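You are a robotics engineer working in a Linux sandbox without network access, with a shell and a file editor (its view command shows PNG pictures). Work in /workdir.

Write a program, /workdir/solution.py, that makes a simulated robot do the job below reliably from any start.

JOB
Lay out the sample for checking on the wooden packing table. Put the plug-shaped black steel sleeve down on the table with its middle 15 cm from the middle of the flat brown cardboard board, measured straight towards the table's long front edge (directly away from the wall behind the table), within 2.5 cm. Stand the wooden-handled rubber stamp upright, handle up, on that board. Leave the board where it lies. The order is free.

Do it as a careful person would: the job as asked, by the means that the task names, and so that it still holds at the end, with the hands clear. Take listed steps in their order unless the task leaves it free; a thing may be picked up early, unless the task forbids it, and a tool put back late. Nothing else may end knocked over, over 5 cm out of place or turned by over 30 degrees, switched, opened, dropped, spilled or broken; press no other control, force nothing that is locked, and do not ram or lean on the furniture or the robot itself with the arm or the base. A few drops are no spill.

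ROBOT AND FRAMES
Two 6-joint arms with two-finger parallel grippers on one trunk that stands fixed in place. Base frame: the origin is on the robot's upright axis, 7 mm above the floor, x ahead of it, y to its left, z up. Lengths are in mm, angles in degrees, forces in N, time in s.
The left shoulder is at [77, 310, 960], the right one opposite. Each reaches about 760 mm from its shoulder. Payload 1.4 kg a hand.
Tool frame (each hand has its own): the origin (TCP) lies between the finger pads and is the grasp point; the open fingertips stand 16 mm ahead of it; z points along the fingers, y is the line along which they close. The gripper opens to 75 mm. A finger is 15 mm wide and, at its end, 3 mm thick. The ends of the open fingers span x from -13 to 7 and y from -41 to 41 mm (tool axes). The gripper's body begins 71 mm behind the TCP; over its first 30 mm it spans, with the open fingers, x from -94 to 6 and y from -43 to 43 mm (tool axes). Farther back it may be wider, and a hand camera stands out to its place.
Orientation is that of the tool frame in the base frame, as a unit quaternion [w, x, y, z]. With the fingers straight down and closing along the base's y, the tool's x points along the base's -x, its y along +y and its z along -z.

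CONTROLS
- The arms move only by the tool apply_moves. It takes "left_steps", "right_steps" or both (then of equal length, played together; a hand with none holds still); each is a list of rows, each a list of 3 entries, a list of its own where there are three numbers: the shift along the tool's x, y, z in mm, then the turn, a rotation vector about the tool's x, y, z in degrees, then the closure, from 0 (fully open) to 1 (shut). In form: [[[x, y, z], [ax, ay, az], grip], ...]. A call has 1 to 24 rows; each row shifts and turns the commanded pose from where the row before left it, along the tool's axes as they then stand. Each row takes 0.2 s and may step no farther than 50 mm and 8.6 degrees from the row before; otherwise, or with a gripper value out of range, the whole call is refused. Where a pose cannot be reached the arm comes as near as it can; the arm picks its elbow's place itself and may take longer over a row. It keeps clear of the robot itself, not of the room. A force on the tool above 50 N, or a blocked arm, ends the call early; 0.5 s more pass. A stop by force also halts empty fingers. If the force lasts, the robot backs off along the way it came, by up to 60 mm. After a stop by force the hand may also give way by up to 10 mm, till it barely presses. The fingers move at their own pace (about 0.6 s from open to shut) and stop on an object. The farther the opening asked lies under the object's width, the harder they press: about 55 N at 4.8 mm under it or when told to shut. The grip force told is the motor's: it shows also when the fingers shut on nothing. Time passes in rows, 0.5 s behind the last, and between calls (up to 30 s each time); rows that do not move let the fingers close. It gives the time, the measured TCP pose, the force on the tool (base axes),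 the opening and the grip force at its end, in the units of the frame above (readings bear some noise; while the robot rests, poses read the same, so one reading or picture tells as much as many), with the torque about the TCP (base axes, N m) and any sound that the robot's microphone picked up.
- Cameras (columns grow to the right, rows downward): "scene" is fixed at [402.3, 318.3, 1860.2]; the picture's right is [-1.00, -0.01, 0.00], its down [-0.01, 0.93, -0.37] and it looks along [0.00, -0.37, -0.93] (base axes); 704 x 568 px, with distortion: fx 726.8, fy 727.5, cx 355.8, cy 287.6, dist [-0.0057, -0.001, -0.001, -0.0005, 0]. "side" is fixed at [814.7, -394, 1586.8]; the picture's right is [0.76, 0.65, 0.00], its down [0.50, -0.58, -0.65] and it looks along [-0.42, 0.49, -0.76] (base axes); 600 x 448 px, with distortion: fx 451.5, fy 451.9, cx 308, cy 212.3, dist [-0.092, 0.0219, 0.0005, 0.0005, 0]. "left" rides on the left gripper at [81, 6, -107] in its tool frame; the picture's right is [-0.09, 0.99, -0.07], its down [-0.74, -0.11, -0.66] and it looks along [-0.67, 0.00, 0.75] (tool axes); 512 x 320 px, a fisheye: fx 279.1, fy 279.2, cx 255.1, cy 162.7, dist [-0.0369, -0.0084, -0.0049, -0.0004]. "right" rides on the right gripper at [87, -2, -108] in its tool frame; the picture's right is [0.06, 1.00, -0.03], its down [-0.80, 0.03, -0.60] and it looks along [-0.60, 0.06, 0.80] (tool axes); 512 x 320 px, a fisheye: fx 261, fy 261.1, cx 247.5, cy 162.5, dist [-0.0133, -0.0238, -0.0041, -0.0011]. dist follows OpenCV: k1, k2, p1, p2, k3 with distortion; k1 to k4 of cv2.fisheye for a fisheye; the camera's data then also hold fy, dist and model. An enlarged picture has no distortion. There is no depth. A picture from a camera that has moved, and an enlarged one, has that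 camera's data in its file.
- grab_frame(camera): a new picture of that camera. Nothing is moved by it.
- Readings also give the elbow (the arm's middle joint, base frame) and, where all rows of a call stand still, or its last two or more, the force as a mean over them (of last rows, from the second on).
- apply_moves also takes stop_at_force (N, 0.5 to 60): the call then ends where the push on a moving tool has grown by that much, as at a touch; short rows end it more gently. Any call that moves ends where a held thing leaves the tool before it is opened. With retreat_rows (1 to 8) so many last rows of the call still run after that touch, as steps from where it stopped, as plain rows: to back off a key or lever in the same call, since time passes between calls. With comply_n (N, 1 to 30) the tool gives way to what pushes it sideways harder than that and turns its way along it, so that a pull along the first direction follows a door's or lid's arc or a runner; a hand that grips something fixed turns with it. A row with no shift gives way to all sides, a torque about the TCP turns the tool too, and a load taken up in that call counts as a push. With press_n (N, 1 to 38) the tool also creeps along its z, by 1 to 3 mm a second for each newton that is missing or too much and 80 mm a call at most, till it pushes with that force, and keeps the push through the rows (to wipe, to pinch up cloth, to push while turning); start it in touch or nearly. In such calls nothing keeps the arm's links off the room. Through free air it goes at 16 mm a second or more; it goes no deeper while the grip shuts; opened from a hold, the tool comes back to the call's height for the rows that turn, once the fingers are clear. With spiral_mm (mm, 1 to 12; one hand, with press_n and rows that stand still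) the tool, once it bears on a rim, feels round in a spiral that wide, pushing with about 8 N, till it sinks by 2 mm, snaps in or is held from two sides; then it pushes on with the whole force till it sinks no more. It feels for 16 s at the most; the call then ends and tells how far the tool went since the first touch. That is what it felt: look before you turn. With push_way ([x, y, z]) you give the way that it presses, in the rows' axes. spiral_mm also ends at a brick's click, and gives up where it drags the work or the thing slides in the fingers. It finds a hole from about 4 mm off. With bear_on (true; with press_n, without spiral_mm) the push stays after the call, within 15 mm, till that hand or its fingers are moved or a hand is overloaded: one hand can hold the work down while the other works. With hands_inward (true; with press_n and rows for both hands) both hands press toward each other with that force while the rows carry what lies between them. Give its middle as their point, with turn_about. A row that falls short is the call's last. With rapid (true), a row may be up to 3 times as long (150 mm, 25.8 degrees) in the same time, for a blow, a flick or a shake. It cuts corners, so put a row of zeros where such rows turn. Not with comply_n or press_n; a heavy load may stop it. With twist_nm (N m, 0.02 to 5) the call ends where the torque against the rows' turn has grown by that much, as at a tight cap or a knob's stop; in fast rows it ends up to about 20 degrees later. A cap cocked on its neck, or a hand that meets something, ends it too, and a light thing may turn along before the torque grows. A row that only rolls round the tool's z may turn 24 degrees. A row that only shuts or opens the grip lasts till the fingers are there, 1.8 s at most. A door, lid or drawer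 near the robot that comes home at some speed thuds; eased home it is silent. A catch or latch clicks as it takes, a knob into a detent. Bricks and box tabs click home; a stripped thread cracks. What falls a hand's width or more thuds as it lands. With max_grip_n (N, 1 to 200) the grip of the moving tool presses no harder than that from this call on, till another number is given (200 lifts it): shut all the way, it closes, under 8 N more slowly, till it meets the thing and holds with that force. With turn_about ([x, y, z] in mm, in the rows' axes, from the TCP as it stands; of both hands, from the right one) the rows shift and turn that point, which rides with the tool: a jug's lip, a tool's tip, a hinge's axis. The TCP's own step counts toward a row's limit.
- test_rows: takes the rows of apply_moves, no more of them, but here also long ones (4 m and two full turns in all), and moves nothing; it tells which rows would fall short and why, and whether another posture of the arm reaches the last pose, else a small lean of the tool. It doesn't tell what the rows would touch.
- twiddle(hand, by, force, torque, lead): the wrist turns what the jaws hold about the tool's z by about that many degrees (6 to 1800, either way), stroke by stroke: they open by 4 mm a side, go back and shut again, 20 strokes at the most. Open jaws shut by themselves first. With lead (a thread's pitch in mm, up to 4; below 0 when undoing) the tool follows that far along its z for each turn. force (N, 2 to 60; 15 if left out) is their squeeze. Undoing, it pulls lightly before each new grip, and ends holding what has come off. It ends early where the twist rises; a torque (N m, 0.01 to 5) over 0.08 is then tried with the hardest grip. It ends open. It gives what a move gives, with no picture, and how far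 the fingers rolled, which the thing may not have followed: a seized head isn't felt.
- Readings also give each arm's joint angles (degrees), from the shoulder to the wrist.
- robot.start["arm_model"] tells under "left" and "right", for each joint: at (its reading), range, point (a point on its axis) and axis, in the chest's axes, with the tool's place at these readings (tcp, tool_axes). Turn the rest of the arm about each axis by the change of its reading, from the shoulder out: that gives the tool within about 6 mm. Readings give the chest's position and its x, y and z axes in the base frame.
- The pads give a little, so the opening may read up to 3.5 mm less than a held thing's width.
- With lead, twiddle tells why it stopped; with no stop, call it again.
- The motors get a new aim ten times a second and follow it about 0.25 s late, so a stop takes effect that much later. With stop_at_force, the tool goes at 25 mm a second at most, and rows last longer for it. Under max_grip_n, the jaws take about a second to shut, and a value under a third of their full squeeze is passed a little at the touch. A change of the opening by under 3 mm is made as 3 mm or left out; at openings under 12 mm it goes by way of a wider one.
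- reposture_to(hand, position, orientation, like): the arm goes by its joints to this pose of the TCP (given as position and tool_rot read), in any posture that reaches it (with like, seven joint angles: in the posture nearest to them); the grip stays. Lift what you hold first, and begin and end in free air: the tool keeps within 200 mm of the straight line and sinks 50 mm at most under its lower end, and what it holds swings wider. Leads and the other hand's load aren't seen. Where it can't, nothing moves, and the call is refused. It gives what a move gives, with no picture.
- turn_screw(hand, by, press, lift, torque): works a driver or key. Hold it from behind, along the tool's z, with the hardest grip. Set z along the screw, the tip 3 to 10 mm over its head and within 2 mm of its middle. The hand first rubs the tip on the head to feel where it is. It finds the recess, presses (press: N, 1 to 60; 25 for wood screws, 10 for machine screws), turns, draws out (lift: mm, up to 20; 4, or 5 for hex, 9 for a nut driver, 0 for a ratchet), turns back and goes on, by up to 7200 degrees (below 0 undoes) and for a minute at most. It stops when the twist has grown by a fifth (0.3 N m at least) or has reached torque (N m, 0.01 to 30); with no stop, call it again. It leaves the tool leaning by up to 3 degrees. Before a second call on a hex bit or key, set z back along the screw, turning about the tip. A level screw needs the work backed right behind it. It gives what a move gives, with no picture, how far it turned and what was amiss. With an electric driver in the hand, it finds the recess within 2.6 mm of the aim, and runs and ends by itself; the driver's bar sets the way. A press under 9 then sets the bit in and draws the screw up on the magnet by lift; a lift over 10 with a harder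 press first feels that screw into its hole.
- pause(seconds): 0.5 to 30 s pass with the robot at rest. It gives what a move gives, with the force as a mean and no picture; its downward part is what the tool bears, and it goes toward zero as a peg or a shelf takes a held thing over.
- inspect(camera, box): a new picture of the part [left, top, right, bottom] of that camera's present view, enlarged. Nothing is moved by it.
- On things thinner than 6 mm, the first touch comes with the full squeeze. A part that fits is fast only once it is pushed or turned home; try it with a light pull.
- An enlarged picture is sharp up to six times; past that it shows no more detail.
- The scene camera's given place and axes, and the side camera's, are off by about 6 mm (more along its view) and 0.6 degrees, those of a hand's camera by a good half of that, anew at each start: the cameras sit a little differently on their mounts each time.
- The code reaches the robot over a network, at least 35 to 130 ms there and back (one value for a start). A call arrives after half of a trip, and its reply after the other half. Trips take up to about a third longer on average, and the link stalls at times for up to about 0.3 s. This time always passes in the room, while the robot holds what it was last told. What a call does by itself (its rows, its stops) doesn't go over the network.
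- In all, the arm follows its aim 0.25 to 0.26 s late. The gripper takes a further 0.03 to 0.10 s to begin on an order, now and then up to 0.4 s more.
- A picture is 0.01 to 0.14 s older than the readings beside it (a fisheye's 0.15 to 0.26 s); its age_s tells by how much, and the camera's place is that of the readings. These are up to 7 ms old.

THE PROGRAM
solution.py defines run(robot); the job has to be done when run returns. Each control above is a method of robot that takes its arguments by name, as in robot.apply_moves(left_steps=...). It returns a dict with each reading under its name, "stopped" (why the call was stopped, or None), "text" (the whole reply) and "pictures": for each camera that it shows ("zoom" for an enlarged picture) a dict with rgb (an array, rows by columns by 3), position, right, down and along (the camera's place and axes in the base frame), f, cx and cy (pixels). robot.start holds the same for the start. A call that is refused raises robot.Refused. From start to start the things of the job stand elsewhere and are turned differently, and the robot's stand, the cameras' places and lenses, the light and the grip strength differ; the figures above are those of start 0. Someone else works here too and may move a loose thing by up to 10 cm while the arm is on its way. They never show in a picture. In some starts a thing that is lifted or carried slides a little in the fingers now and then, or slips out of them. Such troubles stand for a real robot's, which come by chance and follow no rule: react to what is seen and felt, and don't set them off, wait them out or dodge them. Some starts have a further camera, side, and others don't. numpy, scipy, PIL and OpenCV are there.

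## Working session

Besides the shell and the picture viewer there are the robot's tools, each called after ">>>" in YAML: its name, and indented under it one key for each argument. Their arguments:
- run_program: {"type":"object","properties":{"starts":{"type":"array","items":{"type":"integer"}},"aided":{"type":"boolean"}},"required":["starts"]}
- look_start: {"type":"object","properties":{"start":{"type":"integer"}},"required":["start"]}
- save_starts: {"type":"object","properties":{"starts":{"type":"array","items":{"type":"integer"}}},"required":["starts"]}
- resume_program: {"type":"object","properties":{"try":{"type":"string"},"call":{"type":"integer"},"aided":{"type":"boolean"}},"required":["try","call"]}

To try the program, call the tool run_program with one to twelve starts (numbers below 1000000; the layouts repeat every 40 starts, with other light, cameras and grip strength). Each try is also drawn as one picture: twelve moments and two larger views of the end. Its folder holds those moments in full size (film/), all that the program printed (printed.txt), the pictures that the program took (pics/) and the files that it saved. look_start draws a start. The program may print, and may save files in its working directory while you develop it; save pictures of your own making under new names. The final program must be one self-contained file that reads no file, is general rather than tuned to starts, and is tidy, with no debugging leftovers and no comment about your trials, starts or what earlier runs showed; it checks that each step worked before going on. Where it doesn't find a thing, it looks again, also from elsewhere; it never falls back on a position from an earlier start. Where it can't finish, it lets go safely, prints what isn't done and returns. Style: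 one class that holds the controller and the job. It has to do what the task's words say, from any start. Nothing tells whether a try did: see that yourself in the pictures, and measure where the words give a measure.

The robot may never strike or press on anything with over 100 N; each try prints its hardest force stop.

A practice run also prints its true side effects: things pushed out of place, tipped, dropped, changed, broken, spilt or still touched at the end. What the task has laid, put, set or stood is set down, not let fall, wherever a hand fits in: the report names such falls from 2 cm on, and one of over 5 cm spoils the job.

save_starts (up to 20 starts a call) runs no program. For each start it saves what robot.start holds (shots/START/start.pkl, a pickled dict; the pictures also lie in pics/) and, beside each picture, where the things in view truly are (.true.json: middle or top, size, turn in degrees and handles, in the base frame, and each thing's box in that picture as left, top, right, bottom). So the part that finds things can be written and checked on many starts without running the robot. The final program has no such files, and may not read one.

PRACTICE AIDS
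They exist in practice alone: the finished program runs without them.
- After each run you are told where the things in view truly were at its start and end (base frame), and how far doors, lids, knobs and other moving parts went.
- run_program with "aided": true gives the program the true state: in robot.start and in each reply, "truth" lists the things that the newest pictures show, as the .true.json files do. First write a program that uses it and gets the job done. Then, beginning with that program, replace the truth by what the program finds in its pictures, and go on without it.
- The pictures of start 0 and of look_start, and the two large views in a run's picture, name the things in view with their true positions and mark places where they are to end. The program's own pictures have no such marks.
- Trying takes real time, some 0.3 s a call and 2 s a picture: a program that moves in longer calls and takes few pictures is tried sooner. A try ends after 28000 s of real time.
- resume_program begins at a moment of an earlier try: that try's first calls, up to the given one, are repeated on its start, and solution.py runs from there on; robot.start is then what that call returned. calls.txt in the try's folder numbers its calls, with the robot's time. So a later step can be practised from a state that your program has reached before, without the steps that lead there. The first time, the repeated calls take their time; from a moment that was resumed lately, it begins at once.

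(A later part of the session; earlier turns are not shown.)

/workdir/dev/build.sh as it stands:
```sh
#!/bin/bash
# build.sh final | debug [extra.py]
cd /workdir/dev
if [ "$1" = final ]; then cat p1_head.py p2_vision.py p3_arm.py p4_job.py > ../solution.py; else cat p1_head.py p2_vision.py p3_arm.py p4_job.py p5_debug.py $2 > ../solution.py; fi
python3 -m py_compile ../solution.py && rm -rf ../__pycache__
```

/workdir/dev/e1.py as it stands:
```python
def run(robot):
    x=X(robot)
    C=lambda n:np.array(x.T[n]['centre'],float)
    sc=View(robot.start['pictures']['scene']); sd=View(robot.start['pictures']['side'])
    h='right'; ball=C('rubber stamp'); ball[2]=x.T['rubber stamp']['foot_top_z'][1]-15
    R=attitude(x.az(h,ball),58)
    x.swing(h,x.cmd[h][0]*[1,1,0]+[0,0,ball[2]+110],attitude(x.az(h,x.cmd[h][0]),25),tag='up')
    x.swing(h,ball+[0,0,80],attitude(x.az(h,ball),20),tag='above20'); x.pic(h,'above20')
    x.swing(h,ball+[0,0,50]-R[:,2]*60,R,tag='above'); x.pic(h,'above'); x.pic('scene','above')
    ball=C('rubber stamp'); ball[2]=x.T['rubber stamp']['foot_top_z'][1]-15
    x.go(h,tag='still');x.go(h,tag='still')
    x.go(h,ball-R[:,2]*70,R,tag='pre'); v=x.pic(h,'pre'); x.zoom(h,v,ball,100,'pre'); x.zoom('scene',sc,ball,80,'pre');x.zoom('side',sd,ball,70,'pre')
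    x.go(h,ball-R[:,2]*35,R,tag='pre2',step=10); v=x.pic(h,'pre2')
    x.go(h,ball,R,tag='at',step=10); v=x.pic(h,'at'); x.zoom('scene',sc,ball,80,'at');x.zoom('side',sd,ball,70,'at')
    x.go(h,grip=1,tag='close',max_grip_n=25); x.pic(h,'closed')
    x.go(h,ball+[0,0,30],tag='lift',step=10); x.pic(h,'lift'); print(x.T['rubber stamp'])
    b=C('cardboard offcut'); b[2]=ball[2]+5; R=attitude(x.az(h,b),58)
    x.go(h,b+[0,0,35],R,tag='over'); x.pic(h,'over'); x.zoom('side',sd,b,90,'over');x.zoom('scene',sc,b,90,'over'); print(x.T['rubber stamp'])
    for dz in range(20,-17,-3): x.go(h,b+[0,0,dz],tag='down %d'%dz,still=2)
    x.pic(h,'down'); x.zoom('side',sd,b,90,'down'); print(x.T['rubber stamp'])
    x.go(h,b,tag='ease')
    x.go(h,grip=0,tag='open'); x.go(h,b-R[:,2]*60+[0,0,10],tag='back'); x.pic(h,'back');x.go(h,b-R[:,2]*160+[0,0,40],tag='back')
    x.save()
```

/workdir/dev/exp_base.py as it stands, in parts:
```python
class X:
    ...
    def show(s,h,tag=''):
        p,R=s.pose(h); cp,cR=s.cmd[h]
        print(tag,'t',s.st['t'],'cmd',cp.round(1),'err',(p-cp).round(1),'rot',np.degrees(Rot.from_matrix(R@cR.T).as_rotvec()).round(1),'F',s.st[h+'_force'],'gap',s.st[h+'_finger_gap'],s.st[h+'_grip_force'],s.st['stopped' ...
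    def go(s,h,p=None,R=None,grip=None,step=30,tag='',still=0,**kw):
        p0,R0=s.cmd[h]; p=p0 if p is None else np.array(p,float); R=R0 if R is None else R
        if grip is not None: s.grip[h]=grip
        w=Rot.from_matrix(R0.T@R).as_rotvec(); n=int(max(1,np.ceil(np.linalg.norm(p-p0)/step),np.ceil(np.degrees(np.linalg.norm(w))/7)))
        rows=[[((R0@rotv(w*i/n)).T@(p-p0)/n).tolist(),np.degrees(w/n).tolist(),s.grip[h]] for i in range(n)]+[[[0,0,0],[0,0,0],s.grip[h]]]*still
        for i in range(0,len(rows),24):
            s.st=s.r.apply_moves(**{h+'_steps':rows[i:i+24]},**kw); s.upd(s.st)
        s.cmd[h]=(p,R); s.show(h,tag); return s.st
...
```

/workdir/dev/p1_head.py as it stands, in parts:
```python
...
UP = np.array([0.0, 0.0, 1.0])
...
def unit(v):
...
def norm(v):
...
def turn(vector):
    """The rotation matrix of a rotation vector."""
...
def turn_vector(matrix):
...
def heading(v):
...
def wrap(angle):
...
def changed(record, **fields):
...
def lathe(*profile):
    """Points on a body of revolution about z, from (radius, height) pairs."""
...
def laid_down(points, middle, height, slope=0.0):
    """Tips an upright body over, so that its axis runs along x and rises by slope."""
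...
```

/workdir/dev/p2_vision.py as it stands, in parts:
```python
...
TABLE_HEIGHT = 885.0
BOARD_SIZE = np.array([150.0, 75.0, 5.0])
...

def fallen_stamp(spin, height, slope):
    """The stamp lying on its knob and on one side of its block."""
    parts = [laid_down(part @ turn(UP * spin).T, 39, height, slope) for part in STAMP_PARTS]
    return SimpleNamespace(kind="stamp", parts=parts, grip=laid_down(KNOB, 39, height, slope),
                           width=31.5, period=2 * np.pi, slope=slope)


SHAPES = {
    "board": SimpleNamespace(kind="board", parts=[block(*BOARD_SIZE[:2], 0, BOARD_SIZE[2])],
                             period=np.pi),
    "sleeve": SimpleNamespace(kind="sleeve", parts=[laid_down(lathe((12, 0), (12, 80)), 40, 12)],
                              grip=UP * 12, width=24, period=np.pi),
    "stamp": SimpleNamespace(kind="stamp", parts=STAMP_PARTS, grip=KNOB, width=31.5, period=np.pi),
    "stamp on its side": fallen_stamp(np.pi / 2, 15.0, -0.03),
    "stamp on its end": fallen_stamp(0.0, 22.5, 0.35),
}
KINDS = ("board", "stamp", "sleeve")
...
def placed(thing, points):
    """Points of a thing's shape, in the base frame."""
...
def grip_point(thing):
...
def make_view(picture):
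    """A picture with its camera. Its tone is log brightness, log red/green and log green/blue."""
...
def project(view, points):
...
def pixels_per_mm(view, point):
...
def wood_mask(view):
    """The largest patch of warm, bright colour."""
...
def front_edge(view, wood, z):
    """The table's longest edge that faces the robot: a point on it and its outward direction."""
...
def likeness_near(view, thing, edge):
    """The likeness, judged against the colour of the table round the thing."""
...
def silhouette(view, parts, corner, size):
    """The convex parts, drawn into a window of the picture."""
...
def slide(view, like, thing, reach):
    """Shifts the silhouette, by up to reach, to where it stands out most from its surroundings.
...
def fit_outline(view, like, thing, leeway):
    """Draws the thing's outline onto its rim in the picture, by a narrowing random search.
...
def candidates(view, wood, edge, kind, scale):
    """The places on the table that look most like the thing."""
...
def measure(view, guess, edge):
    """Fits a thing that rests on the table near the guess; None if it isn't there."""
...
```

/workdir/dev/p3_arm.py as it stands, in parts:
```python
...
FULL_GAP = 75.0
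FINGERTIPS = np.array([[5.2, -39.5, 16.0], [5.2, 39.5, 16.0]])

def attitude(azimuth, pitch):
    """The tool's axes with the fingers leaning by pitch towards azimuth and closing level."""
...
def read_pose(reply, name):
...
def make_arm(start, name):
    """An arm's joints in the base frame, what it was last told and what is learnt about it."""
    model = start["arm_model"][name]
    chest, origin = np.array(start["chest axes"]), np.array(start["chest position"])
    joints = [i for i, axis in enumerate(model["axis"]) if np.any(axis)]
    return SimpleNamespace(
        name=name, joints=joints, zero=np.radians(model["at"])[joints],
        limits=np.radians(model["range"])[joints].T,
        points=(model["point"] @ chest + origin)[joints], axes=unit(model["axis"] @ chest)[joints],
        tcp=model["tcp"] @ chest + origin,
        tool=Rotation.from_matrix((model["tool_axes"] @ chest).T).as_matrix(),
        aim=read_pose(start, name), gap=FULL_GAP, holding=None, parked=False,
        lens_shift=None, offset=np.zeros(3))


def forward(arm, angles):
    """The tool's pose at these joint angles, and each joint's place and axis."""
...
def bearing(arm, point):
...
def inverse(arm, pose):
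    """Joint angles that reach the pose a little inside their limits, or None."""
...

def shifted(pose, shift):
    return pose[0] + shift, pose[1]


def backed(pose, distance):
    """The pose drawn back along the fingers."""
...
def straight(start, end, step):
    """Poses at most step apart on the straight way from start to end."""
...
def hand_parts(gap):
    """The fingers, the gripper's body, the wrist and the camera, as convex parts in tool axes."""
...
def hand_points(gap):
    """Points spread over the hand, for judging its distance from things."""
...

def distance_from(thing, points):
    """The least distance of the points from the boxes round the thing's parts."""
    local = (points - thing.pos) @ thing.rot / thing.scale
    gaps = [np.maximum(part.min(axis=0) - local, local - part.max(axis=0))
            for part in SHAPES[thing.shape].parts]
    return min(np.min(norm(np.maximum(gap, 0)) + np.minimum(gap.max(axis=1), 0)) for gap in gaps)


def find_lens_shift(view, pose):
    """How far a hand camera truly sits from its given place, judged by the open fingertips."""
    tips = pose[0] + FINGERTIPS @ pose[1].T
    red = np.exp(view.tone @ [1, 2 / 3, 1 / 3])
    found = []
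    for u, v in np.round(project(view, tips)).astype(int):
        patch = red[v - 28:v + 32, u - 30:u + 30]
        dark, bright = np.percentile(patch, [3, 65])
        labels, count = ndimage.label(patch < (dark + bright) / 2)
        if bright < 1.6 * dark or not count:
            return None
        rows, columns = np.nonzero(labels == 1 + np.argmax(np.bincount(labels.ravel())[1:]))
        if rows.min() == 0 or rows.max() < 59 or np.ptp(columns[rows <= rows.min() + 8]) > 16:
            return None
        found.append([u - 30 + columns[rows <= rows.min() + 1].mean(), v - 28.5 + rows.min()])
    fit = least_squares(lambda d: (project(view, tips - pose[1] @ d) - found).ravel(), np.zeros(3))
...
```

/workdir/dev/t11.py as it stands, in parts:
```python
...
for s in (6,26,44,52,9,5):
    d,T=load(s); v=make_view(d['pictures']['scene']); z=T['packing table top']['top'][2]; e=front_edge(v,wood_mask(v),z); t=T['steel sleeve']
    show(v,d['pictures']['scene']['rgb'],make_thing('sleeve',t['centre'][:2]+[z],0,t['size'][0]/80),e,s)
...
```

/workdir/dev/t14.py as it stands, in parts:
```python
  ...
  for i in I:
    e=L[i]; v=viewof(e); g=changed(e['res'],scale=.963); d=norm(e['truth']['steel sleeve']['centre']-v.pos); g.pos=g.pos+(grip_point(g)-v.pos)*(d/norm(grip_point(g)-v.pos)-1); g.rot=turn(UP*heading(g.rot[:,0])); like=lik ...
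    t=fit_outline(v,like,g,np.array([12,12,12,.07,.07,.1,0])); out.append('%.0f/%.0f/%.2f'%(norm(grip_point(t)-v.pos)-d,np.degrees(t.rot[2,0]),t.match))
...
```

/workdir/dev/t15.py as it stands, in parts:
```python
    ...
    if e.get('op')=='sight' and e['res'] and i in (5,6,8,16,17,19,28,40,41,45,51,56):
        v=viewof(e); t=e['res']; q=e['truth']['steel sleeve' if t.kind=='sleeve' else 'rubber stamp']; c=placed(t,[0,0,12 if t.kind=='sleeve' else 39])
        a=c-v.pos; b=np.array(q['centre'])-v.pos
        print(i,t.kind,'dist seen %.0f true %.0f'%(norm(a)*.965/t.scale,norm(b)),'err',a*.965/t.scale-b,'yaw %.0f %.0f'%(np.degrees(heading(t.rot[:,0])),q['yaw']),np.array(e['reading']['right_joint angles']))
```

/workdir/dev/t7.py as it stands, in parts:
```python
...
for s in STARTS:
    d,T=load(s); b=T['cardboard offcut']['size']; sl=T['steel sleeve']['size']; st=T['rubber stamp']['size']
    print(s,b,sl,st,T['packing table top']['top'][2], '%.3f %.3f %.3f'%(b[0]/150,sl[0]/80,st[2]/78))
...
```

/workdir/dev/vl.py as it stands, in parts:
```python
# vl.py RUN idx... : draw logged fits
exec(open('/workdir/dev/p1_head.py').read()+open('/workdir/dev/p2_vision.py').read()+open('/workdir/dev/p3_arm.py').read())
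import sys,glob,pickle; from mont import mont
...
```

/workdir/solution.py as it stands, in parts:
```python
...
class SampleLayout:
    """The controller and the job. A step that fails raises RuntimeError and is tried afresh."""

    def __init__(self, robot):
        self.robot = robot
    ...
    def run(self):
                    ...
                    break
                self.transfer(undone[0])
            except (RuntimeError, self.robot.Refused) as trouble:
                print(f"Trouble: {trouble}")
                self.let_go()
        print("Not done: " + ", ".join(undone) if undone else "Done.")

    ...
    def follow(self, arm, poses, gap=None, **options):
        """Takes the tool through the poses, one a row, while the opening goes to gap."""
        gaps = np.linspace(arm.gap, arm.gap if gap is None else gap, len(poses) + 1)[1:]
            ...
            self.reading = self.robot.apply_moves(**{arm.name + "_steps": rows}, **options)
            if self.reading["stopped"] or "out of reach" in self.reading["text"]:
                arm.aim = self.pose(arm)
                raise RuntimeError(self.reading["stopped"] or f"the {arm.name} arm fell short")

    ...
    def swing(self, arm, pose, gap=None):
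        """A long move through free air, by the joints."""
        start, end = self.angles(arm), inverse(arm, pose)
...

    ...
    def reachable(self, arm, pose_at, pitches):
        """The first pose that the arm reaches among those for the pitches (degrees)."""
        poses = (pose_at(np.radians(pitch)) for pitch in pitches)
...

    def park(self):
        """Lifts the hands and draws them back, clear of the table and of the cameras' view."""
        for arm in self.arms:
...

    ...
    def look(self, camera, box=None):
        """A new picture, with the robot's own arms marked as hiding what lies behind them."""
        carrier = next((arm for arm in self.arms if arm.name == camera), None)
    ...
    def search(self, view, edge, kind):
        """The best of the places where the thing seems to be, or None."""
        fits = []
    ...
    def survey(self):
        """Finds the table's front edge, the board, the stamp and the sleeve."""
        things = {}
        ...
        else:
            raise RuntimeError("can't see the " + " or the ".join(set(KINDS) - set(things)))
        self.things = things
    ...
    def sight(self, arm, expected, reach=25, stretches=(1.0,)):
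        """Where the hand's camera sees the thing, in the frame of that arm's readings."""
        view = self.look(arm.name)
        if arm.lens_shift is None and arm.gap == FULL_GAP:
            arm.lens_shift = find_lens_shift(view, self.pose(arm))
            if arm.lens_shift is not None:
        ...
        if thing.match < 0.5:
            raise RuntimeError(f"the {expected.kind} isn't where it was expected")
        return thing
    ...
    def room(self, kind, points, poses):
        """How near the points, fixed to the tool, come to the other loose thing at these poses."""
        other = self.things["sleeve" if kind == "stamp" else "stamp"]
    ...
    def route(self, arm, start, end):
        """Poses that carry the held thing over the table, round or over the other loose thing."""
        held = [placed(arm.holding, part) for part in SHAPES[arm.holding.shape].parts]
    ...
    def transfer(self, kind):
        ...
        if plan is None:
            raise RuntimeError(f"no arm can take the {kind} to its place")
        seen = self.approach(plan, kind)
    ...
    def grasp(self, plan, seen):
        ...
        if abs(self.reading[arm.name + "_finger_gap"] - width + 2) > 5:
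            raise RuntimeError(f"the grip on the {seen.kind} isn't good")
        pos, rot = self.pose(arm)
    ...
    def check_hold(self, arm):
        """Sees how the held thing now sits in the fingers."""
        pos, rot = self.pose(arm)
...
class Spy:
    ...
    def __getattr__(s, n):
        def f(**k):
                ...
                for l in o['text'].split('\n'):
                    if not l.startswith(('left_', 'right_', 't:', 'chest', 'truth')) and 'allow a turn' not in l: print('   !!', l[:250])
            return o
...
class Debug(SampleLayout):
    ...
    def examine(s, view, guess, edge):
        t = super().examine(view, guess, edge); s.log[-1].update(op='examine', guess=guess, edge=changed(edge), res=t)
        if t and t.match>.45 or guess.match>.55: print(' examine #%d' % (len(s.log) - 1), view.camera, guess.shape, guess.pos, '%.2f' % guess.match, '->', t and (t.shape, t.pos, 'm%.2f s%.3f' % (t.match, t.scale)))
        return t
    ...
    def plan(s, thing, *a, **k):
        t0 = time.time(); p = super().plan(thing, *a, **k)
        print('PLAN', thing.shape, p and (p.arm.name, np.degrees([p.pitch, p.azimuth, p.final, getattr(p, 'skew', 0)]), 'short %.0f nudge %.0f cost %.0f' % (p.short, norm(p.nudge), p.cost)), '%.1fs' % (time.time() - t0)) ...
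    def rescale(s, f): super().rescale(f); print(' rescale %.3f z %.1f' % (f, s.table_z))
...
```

View /tmp/o.png

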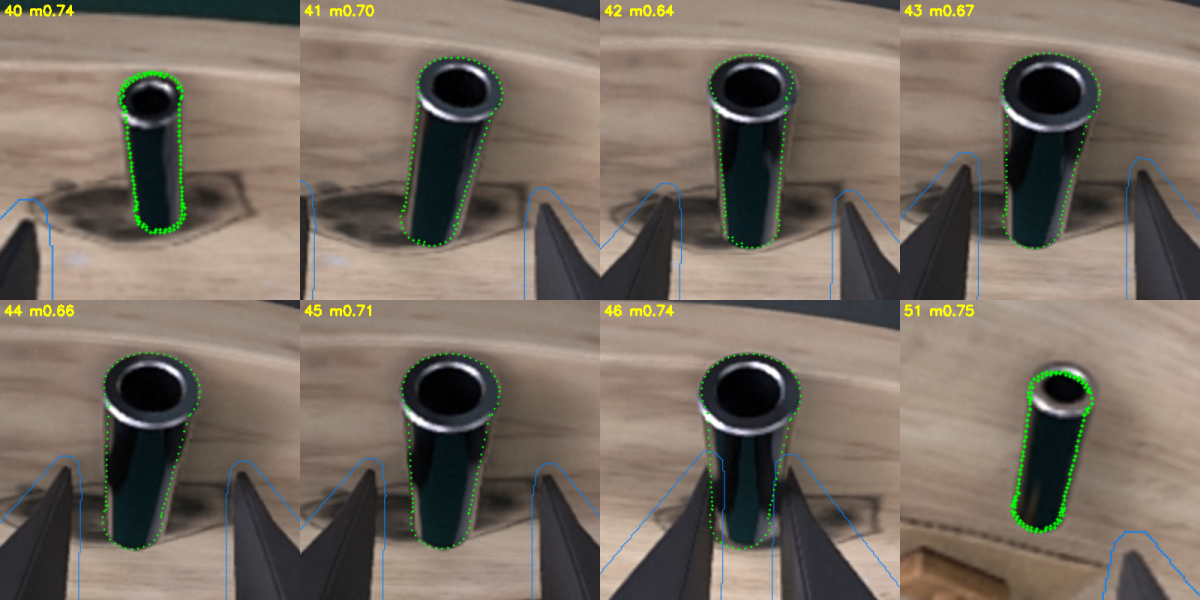

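```bash
cd /workdir/dev; cp p4_job.py old_p4a.py; python3 - <<'EOF'
s=open('p2_vision.py').read()
s=s.replace('''    "sleeve": SimpleNamespace(kind="sleeve", parts=[laid_down(lathe((12, 0), (12, 80)), 40, 12)],
                              grip=UP * 12, width=24, period=np.pi),''','''    "sleeve": SimpleNamespace(kind="sleeve", parts=SLEEVE_PARTS, grip=UP * 12, width=24,
                              period=np.pi),''')
s=s.replace('''

def fallen_stamp(''','''# The sleeve's flanks mirror the table, so between its ends it looks thinner than it is.
SLEEVE_PARTS = [laid_down(lathe((radius, start), (radius, end)), 40, 12)
                for radius, start, end in ((11.2, 0, 80), (12, 0, 1.5), (12, 78.5, 80))]


def fallen_stamp(''')
s=s.replace('fallen_stamp(np.pi / 2, 15.0, -0.03)','fallen_stamp(np.pi / 2, 15.2, 0.02)').replace('fallen_stamp(0.0, 22.5, 0.35)','fallen_stamp(0.0, 22.5, -0.3)')
open('p2_vision.py','w').write(s)

s=open('p3_arm.py').read()
s=s.replace("parked=False,\n","parked=False, adrift=False,\n")
s=s.replace('''def shifted(pose''','''def slack(arm, angles):
    """How much farther the arm could stretch."""
    shoulder, elbow, wrist = forward(arm, angles)[1][1:4]
    return norm(elbow - shoulder) + norm(wrist - elbow) - norm(wrist - shoulder)


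def outward(arm, point):
    return unit((point - arm.points[0]) * [1, 1, 0])


def within_reach(arm, pose):
    """The pose, drawn in towards the arm as far as it has to be."""
    for distance in range(0, 31, 3):
        nearer = shifted(pose, -distance * outward(arm, pose[0]))
        if inverse(arm, nearer) is not None:
            return nearer
    raise RuntimeError(f"the {arm.name} arm can't reach")


def shifted(pose''')
s=s.replace('''def distance_from(''','''def lowest_tip(pose):
    return pose[0][2] + 16 * pose[1][2, 2] - 6.5 * abs(pose[1][2, 0])


def distance_from(''')
open('p3_arm.py','w').write(s)
EOF
cat > p4_job.py <<'EOF'
# ---------------------------------------------------------------- the job

SLEEVE_DISTANCE = 150.0
CARRY_HEIGHT = 22.0
STAND_OFF = 55.0
ATTEMPTS = 8
LEAST_MATCH = {"board": 0.48, "stamp": 0.55, "sleeve": 0.62}


class SampleLayout:
    """The controller and the job. A step that fails raises RuntimeError and is tried afresh."""

    def __init__(self, robot):
        self.robot = robot
        self.reading = robot.start
        self.arms = [make_arm(robot.start, name) for name in ("left", "right")]
        self.cameras = [name for name in ("scene", "side") if name in robot.start["pictures"]]
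        self.things = {}
        self.edge = None
        self.overview = None
        self.table_z = TABLE_HEIGHT
        self.scales = None

    def run(self):
        undone = ["stamp", "sleeve"]
        for attempt in range(ATTEMPTS + 1):
            try:
                self.park()
                self.survey()
                undone = self.undone()
                if not undone or attempt == ATTEMPTS:
                    break
                self.transfer(undone[0])
            except (RuntimeError, self.robot.Refused) as trouble:
                print(f"Trouble: {trouble}")
                self.let_go()
        print("Not done: " + ", ".join(undone) if undone else "Done.")

    # ------------------------------------------------------------ moving

    def pose(self, arm):
        return read_pose(self.reading, arm.name)

    def angles(self, arm):
        return np.radians(self.reading[arm.name + "_joint angles"])[arm.joints]

    def opening(self, arm):
        return self.reading[arm.name + "_finger_gap"]

    def follow(self, arm, poses, gap=None, **options):
        """Takes the tool through the poses, one a row, while the opening goes to gap."""
        gaps = np.linspace(arm.gap, arm.gap if gap is None else gap, len(poses) + 1)[1:]
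        for first in range(0, len(poses), 24):
            rows = []
            for pose, arm.gap in list(zip(poses, gaps))[first:first + 24]:
                pos, rot = arm.aim
                rows.append([((pose[0] - pos) @ rot).tolist(),
                             np.degrees(turn_vector(rot.T @ pose[1])).tolist(),
                             float(np.clip(1 - arm.gap / FULL_GAP, 0, 1))])
                arm.aim = pose
            self.reading = self.robot.apply_moves(**{arm.name + "_steps": rows}, **options)
            if self.reading["stopped"] or "out of reach" in self.reading["text"]:
                arm.aim, arm.adrift = self.pose(arm), True
                raise RuntimeError(self.reading["stopped"] or f"the {arm.name} arm fell short")

    def move(self, arm, pose, step=20, **options):
        self.follow(arm, straight(arm.aim, within_reach(arm, pose), step), **options)

    def swing(self, arm, pose, gap=None):
        """A long move through free air, by the joints."""
        pose = within_reach(arm, pose)
        start, end = self.angles(arm), inverse(arm, pose)
        count = int(np.degrees(norm(end - start)) / 4.5) + 1
        shares = np.arange(1, count) / count
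        self.follow(arm, [forward(arm, start + s * (end - start))[0] for s in shares] + [pose] * 2, gap)

    def ease(self, arm, pose, gap=None):
        """A slow move that aims beyond the pose by as much as the soft joints now trail."""
        lead = np.clip(arm.aim[0] - self.pose(arm)[0], -12, 12)
        way = straight(arm.aim, within_reach(arm, shifted(pose, lead)), 8)
        self.follow(arm, way + way[-1:] * 2, gap)

    def trim(self, arm, shift):
        """A small shift, mostly by the wrist, as the big joints stick when they change direction."""
        angles = inverse(arm, within_reach(arm, arm.aim))
        (pos, _), points, axes = forward(arm, angles)
        shares = np.array([1.0, 0.5, 0.5, 3.0, 1.5, 0.0])
        levers = np.cross(axes, pos - points).T * shares
        step = shares * (levers.T @ np.linalg.solve(levers @ levers.T + 60 ** 2 * np.eye(3), shift))
        way = straight(arm.aim, within_reach(arm, forward(arm, angles + step)[0]), 8)
        self.follow(arm, way + way[-1:] * 2)

    def rise(self, arm, height):
        """Lifts the tool until it is read to have risen by the height."""
        top = self.pose(arm)[0][2] + height
        self.move(arm, shifted(arm.aim, UP * (top - arm.aim[0][2])), 8)
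        for _ in range(3):
            missing = top - self.pose(arm)[0][2]
            if missing > 3:
                self.move(arm, shifted(arm.aim, UP * missing), 8)

    def touch_down(self, arm):
        """Lowers the tool until it stops following, then takes the load off what it rests on."""
        heights = [self.pose(arm)[0][2]]
        while len(heights) < 36:
            self.move(arm, shifted(arm.aim, -4 * UP))
            heights.append(self.pose(arm)[0][2])
            lag = heights[-1] - arm.aim[0][2]
            stalled = len(heights) > 3 and heights[-4] - heights[-1] < 3
            if stalled and lag > (13 if heights[0] - heights[-1] > 9 else 22):
                self.move(arm, shifted(arm.aim, UP * (lag - 3)), 8)
                return
        raise RuntimeError("the hand doesn't meet the table")

    def reachable(self, arm, pose_at, pitches):
        """The first pose that the arm reaches among those for the pitches (degrees)."""
        poses = (pose_at(np.radians(pitch)) for pitch in pitches)
        return next((pose for pose in poses if inverse(arm, pose) is not None), None)

    def park(self):
        """Lifts the hands and draws them back, clear of the table and of the cameras' view."""
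        for arm in self.arms:
            if arm.parked:
                continue
            pos, rot = arm.aim
            side = np.cross(outward(arm, pos), UP)
            height = self.table_z + (130 if self.scales else 180)
            way, tilt = [], 0
            for z in np.arange(pos[2] + 15, height, 15):
                for tilt in range(tilt, tilt + 8, 2):
                    pose = np.r_[pos[:2], z], turn(side * np.radians(tilt)) @ rot
                    if inverse(arm, pose) is not None:
                        break
                else:
                    pos = pos + 12 * np.cross(side, UP)
                    pose = np.r_[pos[:2], z], pose[1]
                way.append(pose)
            self.follow(arm, way)
            rest = np.r_[arm.points[0, :2] + [175, 0], 1085], attitude(0, np.radians(30))
            self.swing(arm, rest, FULL_GAP)
            if arm.adrift:
                self.reading = self.robot.reposture_to(
                    hand=arm.name, position=rest[0].tolist(), like=self.reading[arm.name + "_joint angles"],
                    orientation=np.roll(Rotation.from_matrix(rest[1]).as_quat(), 1).tolist())
            arm.parked, arm.adrift = True, False

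    # ------------------------------------------------------------ looking

    def look(self, camera, box=None):
        """A new picture, with the robot's own arms marked as hiding what lies behind them."""
        carrier = next((arm for arm in self.arms if arm.name == camera), None)
        if box is None:
            view = make_view(self.robot.grab_frame(camera=camera)["pictures"][camera])
        else:
            view = make_view(self.robot.inspect(camera=camera, box=box)["pictures"]["zoom"])
        if carrier and carrier.lens_shift is None and carrier.gap == FULL_GAP and box is None:
            carrier.lens_shift = find_lens_shift(view, self.pose(carrier), self.opening(carrier))
        if carrier and carrier.lens_shift is not None:
            view.pos += self.pose(carrier)[1] @ carrier.lens_shift
        parts = []
        for arm in [carrier] if carrier else self.arms:
            pos, rot = self.pose(arm)
            hand = [pos + part @ rot.T for part in hand_parts(self.opening(arm))]
            joints = forward(arm, self.angles(arm))[1]
            link = lathe((30, -42), (52, 0), (30, 42))
            links = [np.vstack([a + link, b + link]) for a, b in zip(joints, joints[1:])]
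            parts += hand[:3] if carrier else hand + links
        view.hidden = ndimage.binary_dilation(silhouette(view, parts, 0, view.size), iterations=4)
        view.camera = camera
        return view

    def examine(self, view, guess, edge):
        """Measures a thing in an enlarged picture of where it seems to be; None if it isn't there."""
        half = (170 if guess.kind == "board" else 130) * pixels_per_mm(view, guess.pos)
        half = min(half, min(view.size) / 2)
        middle = np.clip(project(view, guess.pos)[0], half, view.size - half)
        box = [int(value) for value in np.r_[middle - half, middle + half]]
        thing = measure(self.look(view.camera, box), guess, edge)
        return thing if thing and thing.match > LEAST_MATCH[thing.kind] else None

    def search(self, view, edge, kind):
        """The best of the places where the thing seems to be, or None."""
        fits = []
        for guess in candidates(view, view.wood, edge, kind, self.scales[kind] if self.scales else 1)[:4]:
            thing = self.examine(view, guess, edge)
            if thing:
                fits.append(thing)
                if thing.match > LEAST_MATCH[kind] + 0.14:
                    break
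        return max(fits, key=lambda thing: thing.match, default=None)

    def survey(self):
        """Finds the table's front edge, the board, the stamp and the sleeve."""
        things = {}
        for camera in self.cameras:
            view = self.look(camera)
            view.wood = wood_mask(view)
            edge = front_edge(view, view.wood, self.table_z)
            if edge is None:
                continue
            if not things:
                self.edge, self.overview = edge, view
            for kind in KINDS:
                thing = things.get(kind) or self.search(view, edge, kind)
                if thing:
                    things[kind] = thing
            if len(things) == len(KINDS):
                break
        else:
            raise RuntimeError("can't see the " + " or the ".join(set(KINDS) - set(things)))
        self.things = things
        if not self.scales:
            self.size_up()
        for kind, thing in things.items():
            thing.scale = self.scales[kind]

    def size_up(self):
        """Reckons the things' scale and the table's height from how large the things look."""
        scale = np.median([thing.scale for thing in self.things.values()])
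        eye = self.overview.pos
        factor = eye[2] / (TABLE_HEIGHT * scale + eye[2] - self.table_z)
        for thing in self.things.values():
            thing.pos = eye + factor * (thing.pos - eye)
        self.scales = {kind: factor * (thing.scale + 2 * scale) / 3 for kind, thing in self.things.items()}
        self.edge.point = eye + factor * (self.edge.point - eye)
        self.table_z = self.edge.point[2]

    def sight(self, arm, expected, reach=25):
        """Where the hand's camera sees the thing, in the frame of that arm's readings.

        The shiny sleeve's size tells its distance poorly, so it is kept at the expected height.
        """
        view = self.look(arm.name)
        like = likeness_near(view, expected, self.edge)
        point = grip_point(expected)
        across = np.linalg.svd([point - view.pos])[2][1:]
        rates = project(view, point + across) - project(view, point)
        shift = np.linalg.solve(rates.T, slide(view, like, expected, reach)[1]) @ across
        thing = fit_outline(view, like, changed(expected, pos=expected.pos + shift),
                            np.array([14, 14, 14, 0.06, 0.06, 0.1, 0]))
        if thing.match < 0.45:
            raise RuntimeError(f"the {expected.kind} isn't where it was expected")
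        if thing.kind == "sleeve":
            ray = grip_point(thing) - view.pos
            thing.pos = thing.pos + ray * (expected.pos - thing.pos)[2] / ray[2]
            thing.rot = turn(UP * heading(thing.rot[:, 0]))
        return thing

    # ------------------------------------------------------------ planning

    def goal(self, kind):
        board = self.things["board"]
        if kind == "stamp":
            return placed(board, UP * BOARD_SIZE[2])
        return board.pos + SLEEVE_DISTANCE * self.edge.out

    def undone(self):
        stamp, sleeve, board = (self.things[kind] for kind in ("stamp", "sleeve", "board"))
        off_middle = np.abs((stamp.pos - board.pos) @ board.rot)[:2]
        done = {"stamp": stamp.shape == "stamp" and np.all(off_middle < [40, 18]),
                "sleeve": norm((sleeve.pos - self.goal("sleeve"))[:2]) < 16}
        return [kind for kind in done if not done[kind]]

    def grasp_pose(self, thing, plan):
        """The tool's pose round the stamp's knob, or round a lying thing, tips on the table."""
        if thing.shape == "stamp":
            return grip_point(thing) + 2 * plan.take[:, 0], plan.take
        lie = wrap(2 * (heading(thing.rot[:, 0]) - plan.lie)) / 2
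        rot = turn(UP * lie) @ plan.take
        pose = grip_point(thing) + rot[:, 0] + turn(UP * lie) @ plan.short, rot
        return backed(pose, (lowest_tip(pose) - thing.pos[2]) / rot[2, 2])

    def room(self, kind, points, poses):
        """How near the points, fixed to the tool, come to the other loose thing at these poses."""
        other = self.things["sleeve" if kind == "stamp" else "stamp"]
        return distance_from(other, np.vstack([pos + points @ rot.T for pos, rot in poses]))

    def stop_cost(self, plan, kind, pose, heights):
        """What speaks against taking or leaving a thing at this pose; infinite if it can't be done."""
        hand = hand_points(plan.gap)
        headroom = pose[0][2] + np.min(hand[hand[:, 2] < -30] @ pose[1][2]) - self.table_z
        if headroom < 0:
            return np.inf
        read, slacks = shifted(pose, plan.arm.offset), []
        for needed in [shifted(read, UP * z) for z in heights] + [backed(read, STAND_OFF)]:
            angles = inverse(plan.arm, needed)
            if angles is None:
                return np.inf
            slacks.append(slack(plan.arm, angles))
        room = self.room(kind, hand, [pose, backed(pose, STAND_OFF)])
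        lacking = np.maximum(0, [35 - room, 32 - headroom, 36 - min(slacks), 14 - min(slacks)])
        return lacking @ [1.0, 0.8, 0.6, 1.5]

    def takes(self, arm, thing):
        """The ways to take hold of the thing. A steep lean reaches far but costs accuracy."""
        here = bearing(arm, thing.pos)
        plan = SimpleNamespace(arm=arm, gap=FULL_GAP)
        if thing.shape == "stamp":
            return [changed(plan, take=attitude(here + swerve, np.radians(pitch)),
                            cost=pitch + 8 * abs(swerve))
                    for pitch in range(30, 69, 2) for swerve in np.radians([0, -25, 25])]
        swerve = wrap(2 * (heading(thing.rot[:, 0]) - here)) / 2
        plan = changed(plan, gap=58.0, lie=here + swerve)
        return [changed(plan, take=attitude(plan.lie + skew, np.radians(pitch)),
                        short=turn(UP * plan.lie) @ [-short, 0, 0], cost=pitch + short + 70 * abs(skew))
                for pitch in range(15, 52, 3) for short in (0, 18)
                for skew in -np.sign(swerve) * np.radians([0, 12, 24])]

    def puts(self, plan, thing, goal):
        """The ways to leave the thing at the goal, each with the turn that it gets on the way.

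        The stamp may go a little along the board, where that spares the arm a long reach.
        """
        along = self.things["board"].rot[:, 0]
        along = along * np.sign((plan.arm.points[0] - goal) @ along)
        straight_on = bearing(plan.arm, goal) - heading(plan.take[:, 2])
        options = []
        for swerve in np.radians([0, -25, 25]):
            change = turn(UP * (straight_on + swerve))
            option = changed(plan, change=change, nudge=np.zeros(3), cost=plan.cost + 8 * abs(swerve))
            options.append(option)
            if thing.kind == "stamp":
                option.cost += 12 * norm(np.cross(change @ thing.rot[:, 0], along))
                options.append(changed(option, nudge=22 * along, cost=option.cost + 12))
        return options

    def plan(self, thing, goal, arms):
        """The best way to take the thing to the goal with one of the arms, or None."""
        best = SimpleNamespace(cost=np.inf)
        for plan in sorted((plan for arm in arms for plan in self.takes(arm, thing)),
                           key=lambda plan: plan.cost):
            if plan.cost > best.cost:
                break
            pos, rot = self.grasp_pose(thing, plan)
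            plan.cost += self.stop_cost(plan, thing.kind, (pos, rot), [10])
            for option in self.puts(plan, thing, goal):
                if option.cost < best.cost:
                    put = goal + option.nudge + option.change @ (pos - thing.pos), option.change @ rot
                    option.cost += self.stop_cost(option, thing.kind, put, [25, -25])
                    best = min(best, option, key=lambda plan: plan.cost)
        return best if best.cost < np.inf else None

    def route(self, arm, start, end):
        """Poses that carry the held thing over the table, round or over the other loose thing."""
        held = [placed(arm.holding, part) for part in SHAPES[arm.holding.shape].parts]
        points = np.vstack([hand_points(30), *held, (held[0] + held[0].mean(axis=0)) / 2])
        aside = unit(np.cross(end[0] - start[0], UP))
        direct = [start] + straight(start, end, 14)
        bow = np.sin(np.linspace(0, np.pi, len(direct))).clip(0) ** 0.6
        ways = []
        for bulge in [aside * d for d in (0, 40, -40, 80, -80, 130, -130)] + [UP * 20]:
            corners = [shifted(pose, share * bulge) for pose, share in zip(direct, bow)]
            beyond = [(pos - arm.offset - self.edge.point) @ self.edge.out for pos, _ in corners]
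            if ways and (max(beyond) > max(-30, beyond[0], beyond[-1]) + 1
                         or any(inverse(arm, pose) is None for pose in corners)):
                continue
            way = [pose for a, b in zip(corners, corners[1:]) for pose in straight(a, b, 16)]
            ways.append((min(22, self.room(arm.holding.kind, points,
                                           [shifted(pose, -arm.offset) for pose in way])), way))
        return max(ways, key=lambda option: round(option[0] / 3))[1]

    # ------------------------------------------------------------ handling

    def transfer(self, kind):
        thing, goal = self.things[kind], self.goal(kind)
        plan = self.plan(thing, goal, self.arms)
        if plan is None:
            raise RuntimeError(f"no arm can take the {kind} to its place")
        seen = self.approach(plan, thing)
        plan = self.plan(thing, goal, [plan.arm]) or plan
        seen = self.line_up(plan, seen) if thing.shape == "stamp" else self.straddle(plan, seen)
        self.grip(plan.arm, seen)
        self.carry(plan)
        self.set_down(plan.arm)

    def approach(self, plan, thing):
        """Looks at the thing from a safe height, then from just in front of it."""
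        arm = plan.arm
        expected = changed(thing, pos=thing.pos + arm.offset / 2)

        def lookout(pitch):
            rot = attitude(heading(plan.take[:, 2]), pitch)
            return grip_point(expected) - rot @ [-42, 0, 125], rot

        pose = self.reachable(arm, lookout, range(24, 60, 4))
        if pose is None:
            raise RuntimeError(f"can't get a close view of the {thing.kind}")
        arm.parked = False
        self.swing(arm, pose, FULL_GAP)
        seen = self.sight(arm, expected, 55)
        self.ease(arm, backed(self.grasp_pose(seen, plan), STAND_OFF))
        seen = self.sight(arm, seen)
        arm.offset = seen.pos - thing.pos
        return seen

    def line_up(self, plan, seen):
        """Brings the open fingers round the standing stamp's knob."""
        arm = plan.arm
        for distance in (32, 14, 1):
            self.ease(arm, backed(self.grasp_pose(seen, plan), distance))
            seen = self.sight(arm, seen)
        for _ in range(6):
            pos, rot = self.pose(arm)
            miss = (self.grasp_pose(seen, plan)[0] - pos) @ rot
            if np.all(np.abs(miss + [0, 0, 2]) < [3, 3, 7]):
                return seen
            if miss[2] > 5:
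                self.ease(arm, (pos + rot @ (0.8 * miss), arm.aim[1]))
            else:
                self.trim(arm, rot @ np.clip(miss, -10, 10))
            seen = self.sight(arm, seen)
        raise RuntimeError("the fingers don't line up with the stamp")

    def straddle(self, plan, seen):
        """Sets the open fingertips on the table on both sides of a lying thing."""
        arm = plan.arm
        self.ease(arm, shifted(self.grasp_pose(seen, plan), 28 * UP), plan.gap)
        seen = self.sight(arm, seen)
        for _ in range(4):
            pos, rot = self.grasp_pose(seen, plan)
            self.ease(arm, (np.r_[pos[:2], self.pose(arm)[0][2]], rot))
            self.touch_down(arm)
            pos, rot = self.pose(arm)
            ray = grip_point(seen) - pos - rot @ HAND_LENS
            seen.pos = seen.pos + ray * (lowest_tip((pos, rot)) - seen.pos[2]) / ray[2]
            seen = self.sight(arm, seen)
            miss = (self.grasp_pose(seen, plan)[0] - pos) @ seen.rot
            if np.all(np.abs(miss[:2]) < [9 if seen.kind == "sleeve" else 4, 6]):
                return seen
            self.rise(arm, 16)
        raise RuntimeError(f"the fingers don't line up with the {seen.kind}")

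    def grip(self, arm, seen):
        arm.offset = seen.pos - self.things[seen.kind].pos
        width = SHAPES[seen.shape].width * seen.scale
        self.follow(arm, [arm.aim] * 4, width + 2)
        self.follow(arm, [arm.aim] * 2, 0, max_grip_n=45)
        if abs(self.opening(arm) - width + 1.5) > 5:
            raise RuntimeError(f"the grip on the {seen.kind} isn't good")
        pos, rot = self.pose(arm)
        centred = (grip_point(seen) - pos) @ rot * [0, 1, 0]
        arm.holding = changed(seen, pos=(seen.pos - pos) @ rot - centred, rot=rot.T @ seen.rot)

    def in_hand(self, arm, pose):
        return changed(arm.holding, pos=pose[0] + pose[1] @ arm.holding.pos,
                       rot=pose[1] @ arm.holding.rot)

    def check_hold(self, arm):
        """Sees how the held thing now sits in the fingers."""
        if self.opening(arm) < 8:
            raise RuntimeError(f"the {arm.holding.kind} has slipped out")
        pos, rot = self.pose(arm)
        seen = self.sight(arm, self.in_hand(arm, (pos, rot)))
        arm.holding = changed(seen, pos=(seen.pos - pos) @ rot, rot=rot.T @ seen.rot)

    def carry(self, plan):
        """Takes the held thing to just above its goal, looking there whether that still holds."""
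        arm, kind = plan.arm, plan.arm.holding.kind
        rot = plan.change @ arm.aim[1]
        self.rise(arm, CARRY_HEIGHT)
        self.check_hold(arm)

        def above():
            spot = self.goal(kind) + plan.nudge + arm.offset + UP * CARRY_HEIGHT
            return within_reach(arm, (spot - rot @ arm.holding.pos, rot))

        self.follow(arm, self.route(arm, arm.aim, above()) + [above()] * 2)
        for _ in range(3):
            self.check_hold(arm)
            board = self.examine(self.overview, self.things["board"], self.edge)
            if kind == "stamp":
                held = self.in_hand(arm, self.pose(arm))
                seen = self.examine(self.overview, changed(held, pos=held.pos - arm.offset), self.edge)
                if seen and seen.shape == "stamp":
                    arm.offset = held.pos - seen.pos
            miss = (above()[0] - self.pose(arm)[0]) * [1, 1, 0]
            if norm(miss) < 5:
                break
            self.move(arm, shifted(arm.aim, miss), 8)

    def set_down(self, arm):
        """Lowers what the hand holds until the table bears it, lets go and draws back."""
        self.touch_down(arm)
        width = self.opening(arm)
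        arm.gap, arm.holding = width - 6, None
        self.follow(arm, [arm.aim] * 4, width + 8)
        self.follow(arm, [arm.aim] * 3, width + 32)
        self.move(arm, shifted(backed(arm.aim, STAND_OFF), 15 * UP), 12)

    def let_go(self):
        for arm in self.arms:
            if arm.holding and self.opening(arm) > 8:
                self.set_down(arm)
            elif not arm.parked:
                arm.holding = None
                self.follow(arm, [arm.aim] * 3, max(arm.gap, 56))
                self.move(arm, backed(arm.aim, 40), 12)


def run(robot):
    SampleLayout(robot).run()
EOF
python3 - <<'EOF'
s=open('/workdir/dev/p3_arm.py').read()
s=s.replace("FINGERTIPS = np.array([[5.2, -39.5, 16.0], [5.2, 39.5, 16.0]])","HAND_LENS = np.array([85.0, 0.0, -108.0])")
s=s.replace("def find_lens_shift(view, pose):","def find_lens_shift(view, pose, gap):").replace("tips = pose[0] + FINGERTIPS @ pose[1].T","tips = pose[0] + [[5.2, side * (gap / 2 + 2), 16] for side in (-1, 1)] @ pose[1].T")
open('/workdir/dev/p3_arm.py','w').write(s)
EOF
cat > p5_debug.py <<'EOF'


# ---- practice-only logging
import pickle, traceback, time
np.set_printoptions(precision=1, suppress=True, linewidth=200)
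NAMES = {'board': 'cardboard offcut', 'stamp': 'rubber stamp', 'sleeve': 'steel sleeve'}
def I(v): return '(' + ' '.join('%.0f' % x for x in np.ravel(v)) + ')'
class Spy:
    def __init__(s, r):
        s.r = r; s.start = r.start; s.Refused = r.Refused; s.T = {}; s.job = None; s.up(r.start); s.last = None; s.n = 0
    def up(s, o):
        for t in o.get('truth') or []:
            p = s.T.get(t['name']); s.T[t['name']] = t
            if p and t['name'] in NAMES.values() and norm(np.subtract(p['centre'], t['centre'])) > 5 and not any(a.holding and NAMES[a.holding.kind] == t['name'] for a in s.job.arms):
                print('  ** moved', t['name'], I(p['centre']), I(t['centre']), 'yaw', p['yaw'], t['yaw'], 'tilt', t['tilt'])
    def __getattr__(s, n):
        def f(**k):
            o = getattr(s.r, n)(**k); s.n += 1; s.up(o); s.last = o
            if n == 'apply_moves':
                for l in o['text'].split('\n'):
                    if not l.startswith(('left_', 'right_', 't:', 'chest', 'truth')) and 'allow a turn' not in l: print('   !!', l[:250])
            return o
        return f
class Debug(SampleLayout):
    log = []
    def tr(s, k): return s.robot.T.get(NAMES[k])
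    def follow(s, arm, poses, gap=None, **o):
        try: super().follow(arm, poses, gap, **o)
        finally:
            who = [f.name for f in traceback.extract_stack() if f.name not in ('follow', 'move', 'run', 'transfer', '<module>')][-2:]
            print('  mv c%d %.0f' % (s.robot.n, s.reading['t']), arm.name[0], '/'.join(who), len(poses), I(arm.aim[0]), 'lag', I(s.pose(arm)[0] - arm.aim[0]), 'F', I(s.reading[arm.name + '_force']), 'g', s.reading[arm.name + '_finger_gap'])
            s.zs.append((s.pose(arm)[0][2], s.pose(arm)[0][2] - arm.aim[0][2]))
    zs = []
    def touch_down(s, arm, *a):
        s.zs = []; p = s.pose(arm)[0]; super().touch_down(arm, *a)
        print(' TOUCH from %.0f' % p[2], 'dz', I(np.array(s.zs)[:, 0] - p[2]), 'lag %.0f' % max(l for _, l in s.zs), 'drift', I((s.pose(arm)[0] - p)[:2]))
        if arm.holding and s.robot.T:
            s.look(arm.name); q = s.tr(arm.holding.kind); print('  resting', I(q['centre']), 'foot', q['foot_top_z'][0], 'tilt', q['tilt'])
    def look(s, camera, box=None):
        v = super().look(camera, box); p = s.robot.last['pictures']
        s.log.append(dict(pic=list(p.values())[0], pos=v.pos.copy(), hidden=np.packbits(v.hidden), camera=camera, box=box, truth=dict(s.robot.T), reading={k: x for k, x in s.reading.items() if k not in ('pictures', 'truth', 'arm_model')}, table_z=s.table_z, held=[a.holding.kind for a in s.arms if a.holding]))
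        return v
    def examine(s, view, guess, edge):
        t = super().examine(view, guess, edge); s.log[-1].update(op='examine', guess=changed(guess), edge=changed(edge), res=t and changed(t))
        print(' %s #%d' % ('check' if s.log[-1]['held'] else 'examine', len(s.log) - 1), view.camera, guess.shape, I(guess.pos), '%.2f' % guess.match, '->', *((t.shape, I(t.pos), 'm%.2f s%.3f' % (t.match, t.scale)) if t else ['None']))
        return t
    def survey(s, *a, **k):
        super().survey(*a, **k)
        T = s.robot.T.get('packing table top'); line = 'SURVEY c%d %s' % (s.robot.n, s.overview.camera)
        line += ' dz %.0f dout %.1f' % (s.table_z - T['top'][2], np.degrees(wrap(heading(s.edge.out) - np.radians(T['yaw'] - 90)))) if T else ' z %.0f out %.1f' % (s.table_z, np.degrees(heading(s.edge.out)))
        for k in KINDS:
            t = s.things[k]; q = s.tr(k); line += ' | %s %s m%.2f' % (t.shape, I(t.pos[:2] - (q['centre'][:2] if q else 0)), t.match)
        print(line, 'sl.err', I((s.things['sleeve'].pos - s.goal('sleeve'))[:2]), 'st.err', I(((s.things['stamp'].pos - s.things['board'].pos) @ s.things['board'].rot)[:2]))
    def sight(s, arm, expected, *a, **k):
        t = None
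        try: t = super().sight(arm, expected, *a, **k); return t
        finally:
            s.log[-1].update(op='sight', guess=changed(expected), edge=changed(s.edge), res=t and changed(t), args=a); q = s.tr(expected.kind); pos, rot = s.pose(arm)
            print(' %s #%d' % ('held' if arm.holding else 'sight', len(s.log) - 1), expected.shape, *(('jump', I(t.pos - expected.pos), 'm%.2f' % t.match, 'up', I(np.degrees(t.rot[:2, 2])), 'tool', I((grip_point(t) - pos) @ rot), *(('err', I(t.pos - (q['centre'][:2] + q['foot_top_z'][:1])), 'foot %.0f tilt %.0f' % (q['foot_top_z'][0] - s.robot.T['packing table top']['top'][2], q['tilt'])) if q else ())) if t else ['FAIL']))
    def plan(s, thing, *a, **k):
        t0 = time.time(); p = super().plan(thing, *a, **k)
        print('PLAN c%d' % s.robot.n, thing.shape, p and (p.arm.name + ' pitch %.0f az %.0f turn %.0f' % tuple(np.degrees([np.arccos(-p.take[2, 2]), heading(p.take[:, 2]), turn_vector(p.change)[2]])) + ' short %.0f nudge %.0f cost %.0f' % (norm(getattr(p, 'short', [0])), norm(p.nudge), p.cost) + ' lens %s' % p.arm.lens_shift), '%.1fs' % (time.time() - t0)); return p
JOB = Debug
def run(robot):
    spy = Spy(robot); d = spy.job = JOB(spy)
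    try: d.run()
    finally:
        if spy.T:
            b, st, sl = (d.tr(k) for k in KINDS); a = np.radians(spy.T['packing table top']['yaw'] - 90)
            print('RESULT t %.0f sleeve err %.0f' % (d.reading['t'], norm(np.subtract(sl['centre'], b['centre'])[:2] - 150 * np.array([np.cos(a), np.sin(a)]))), 'stamp', I((np.subtract(st['centre'], b['centre']) @ turn(UP * np.radians(b['yaw'])))[:2]), 'relyaw', (st['yaw'] - b['yaw'] + 90) % 180 - 90, 'tilt', st['tilt'])
        pickle.dump(d.log, open('log.pkl', 'wb')); print(' ' * 2600 + '.')
EOF
cat > lg.sh <<'EOF'
#!/bin/bash
for r in "$@"; do f=$(ls -d /workdir/runs/$(printf %03d $r)_*); echo "== $f"; grep -v '^ examine\|^  mv\|^      ' $f/printed.txt | cut -c1-190; done
EOF
chmod +x lg.sh; ./build.sh debug
```

```text
(no output)
```

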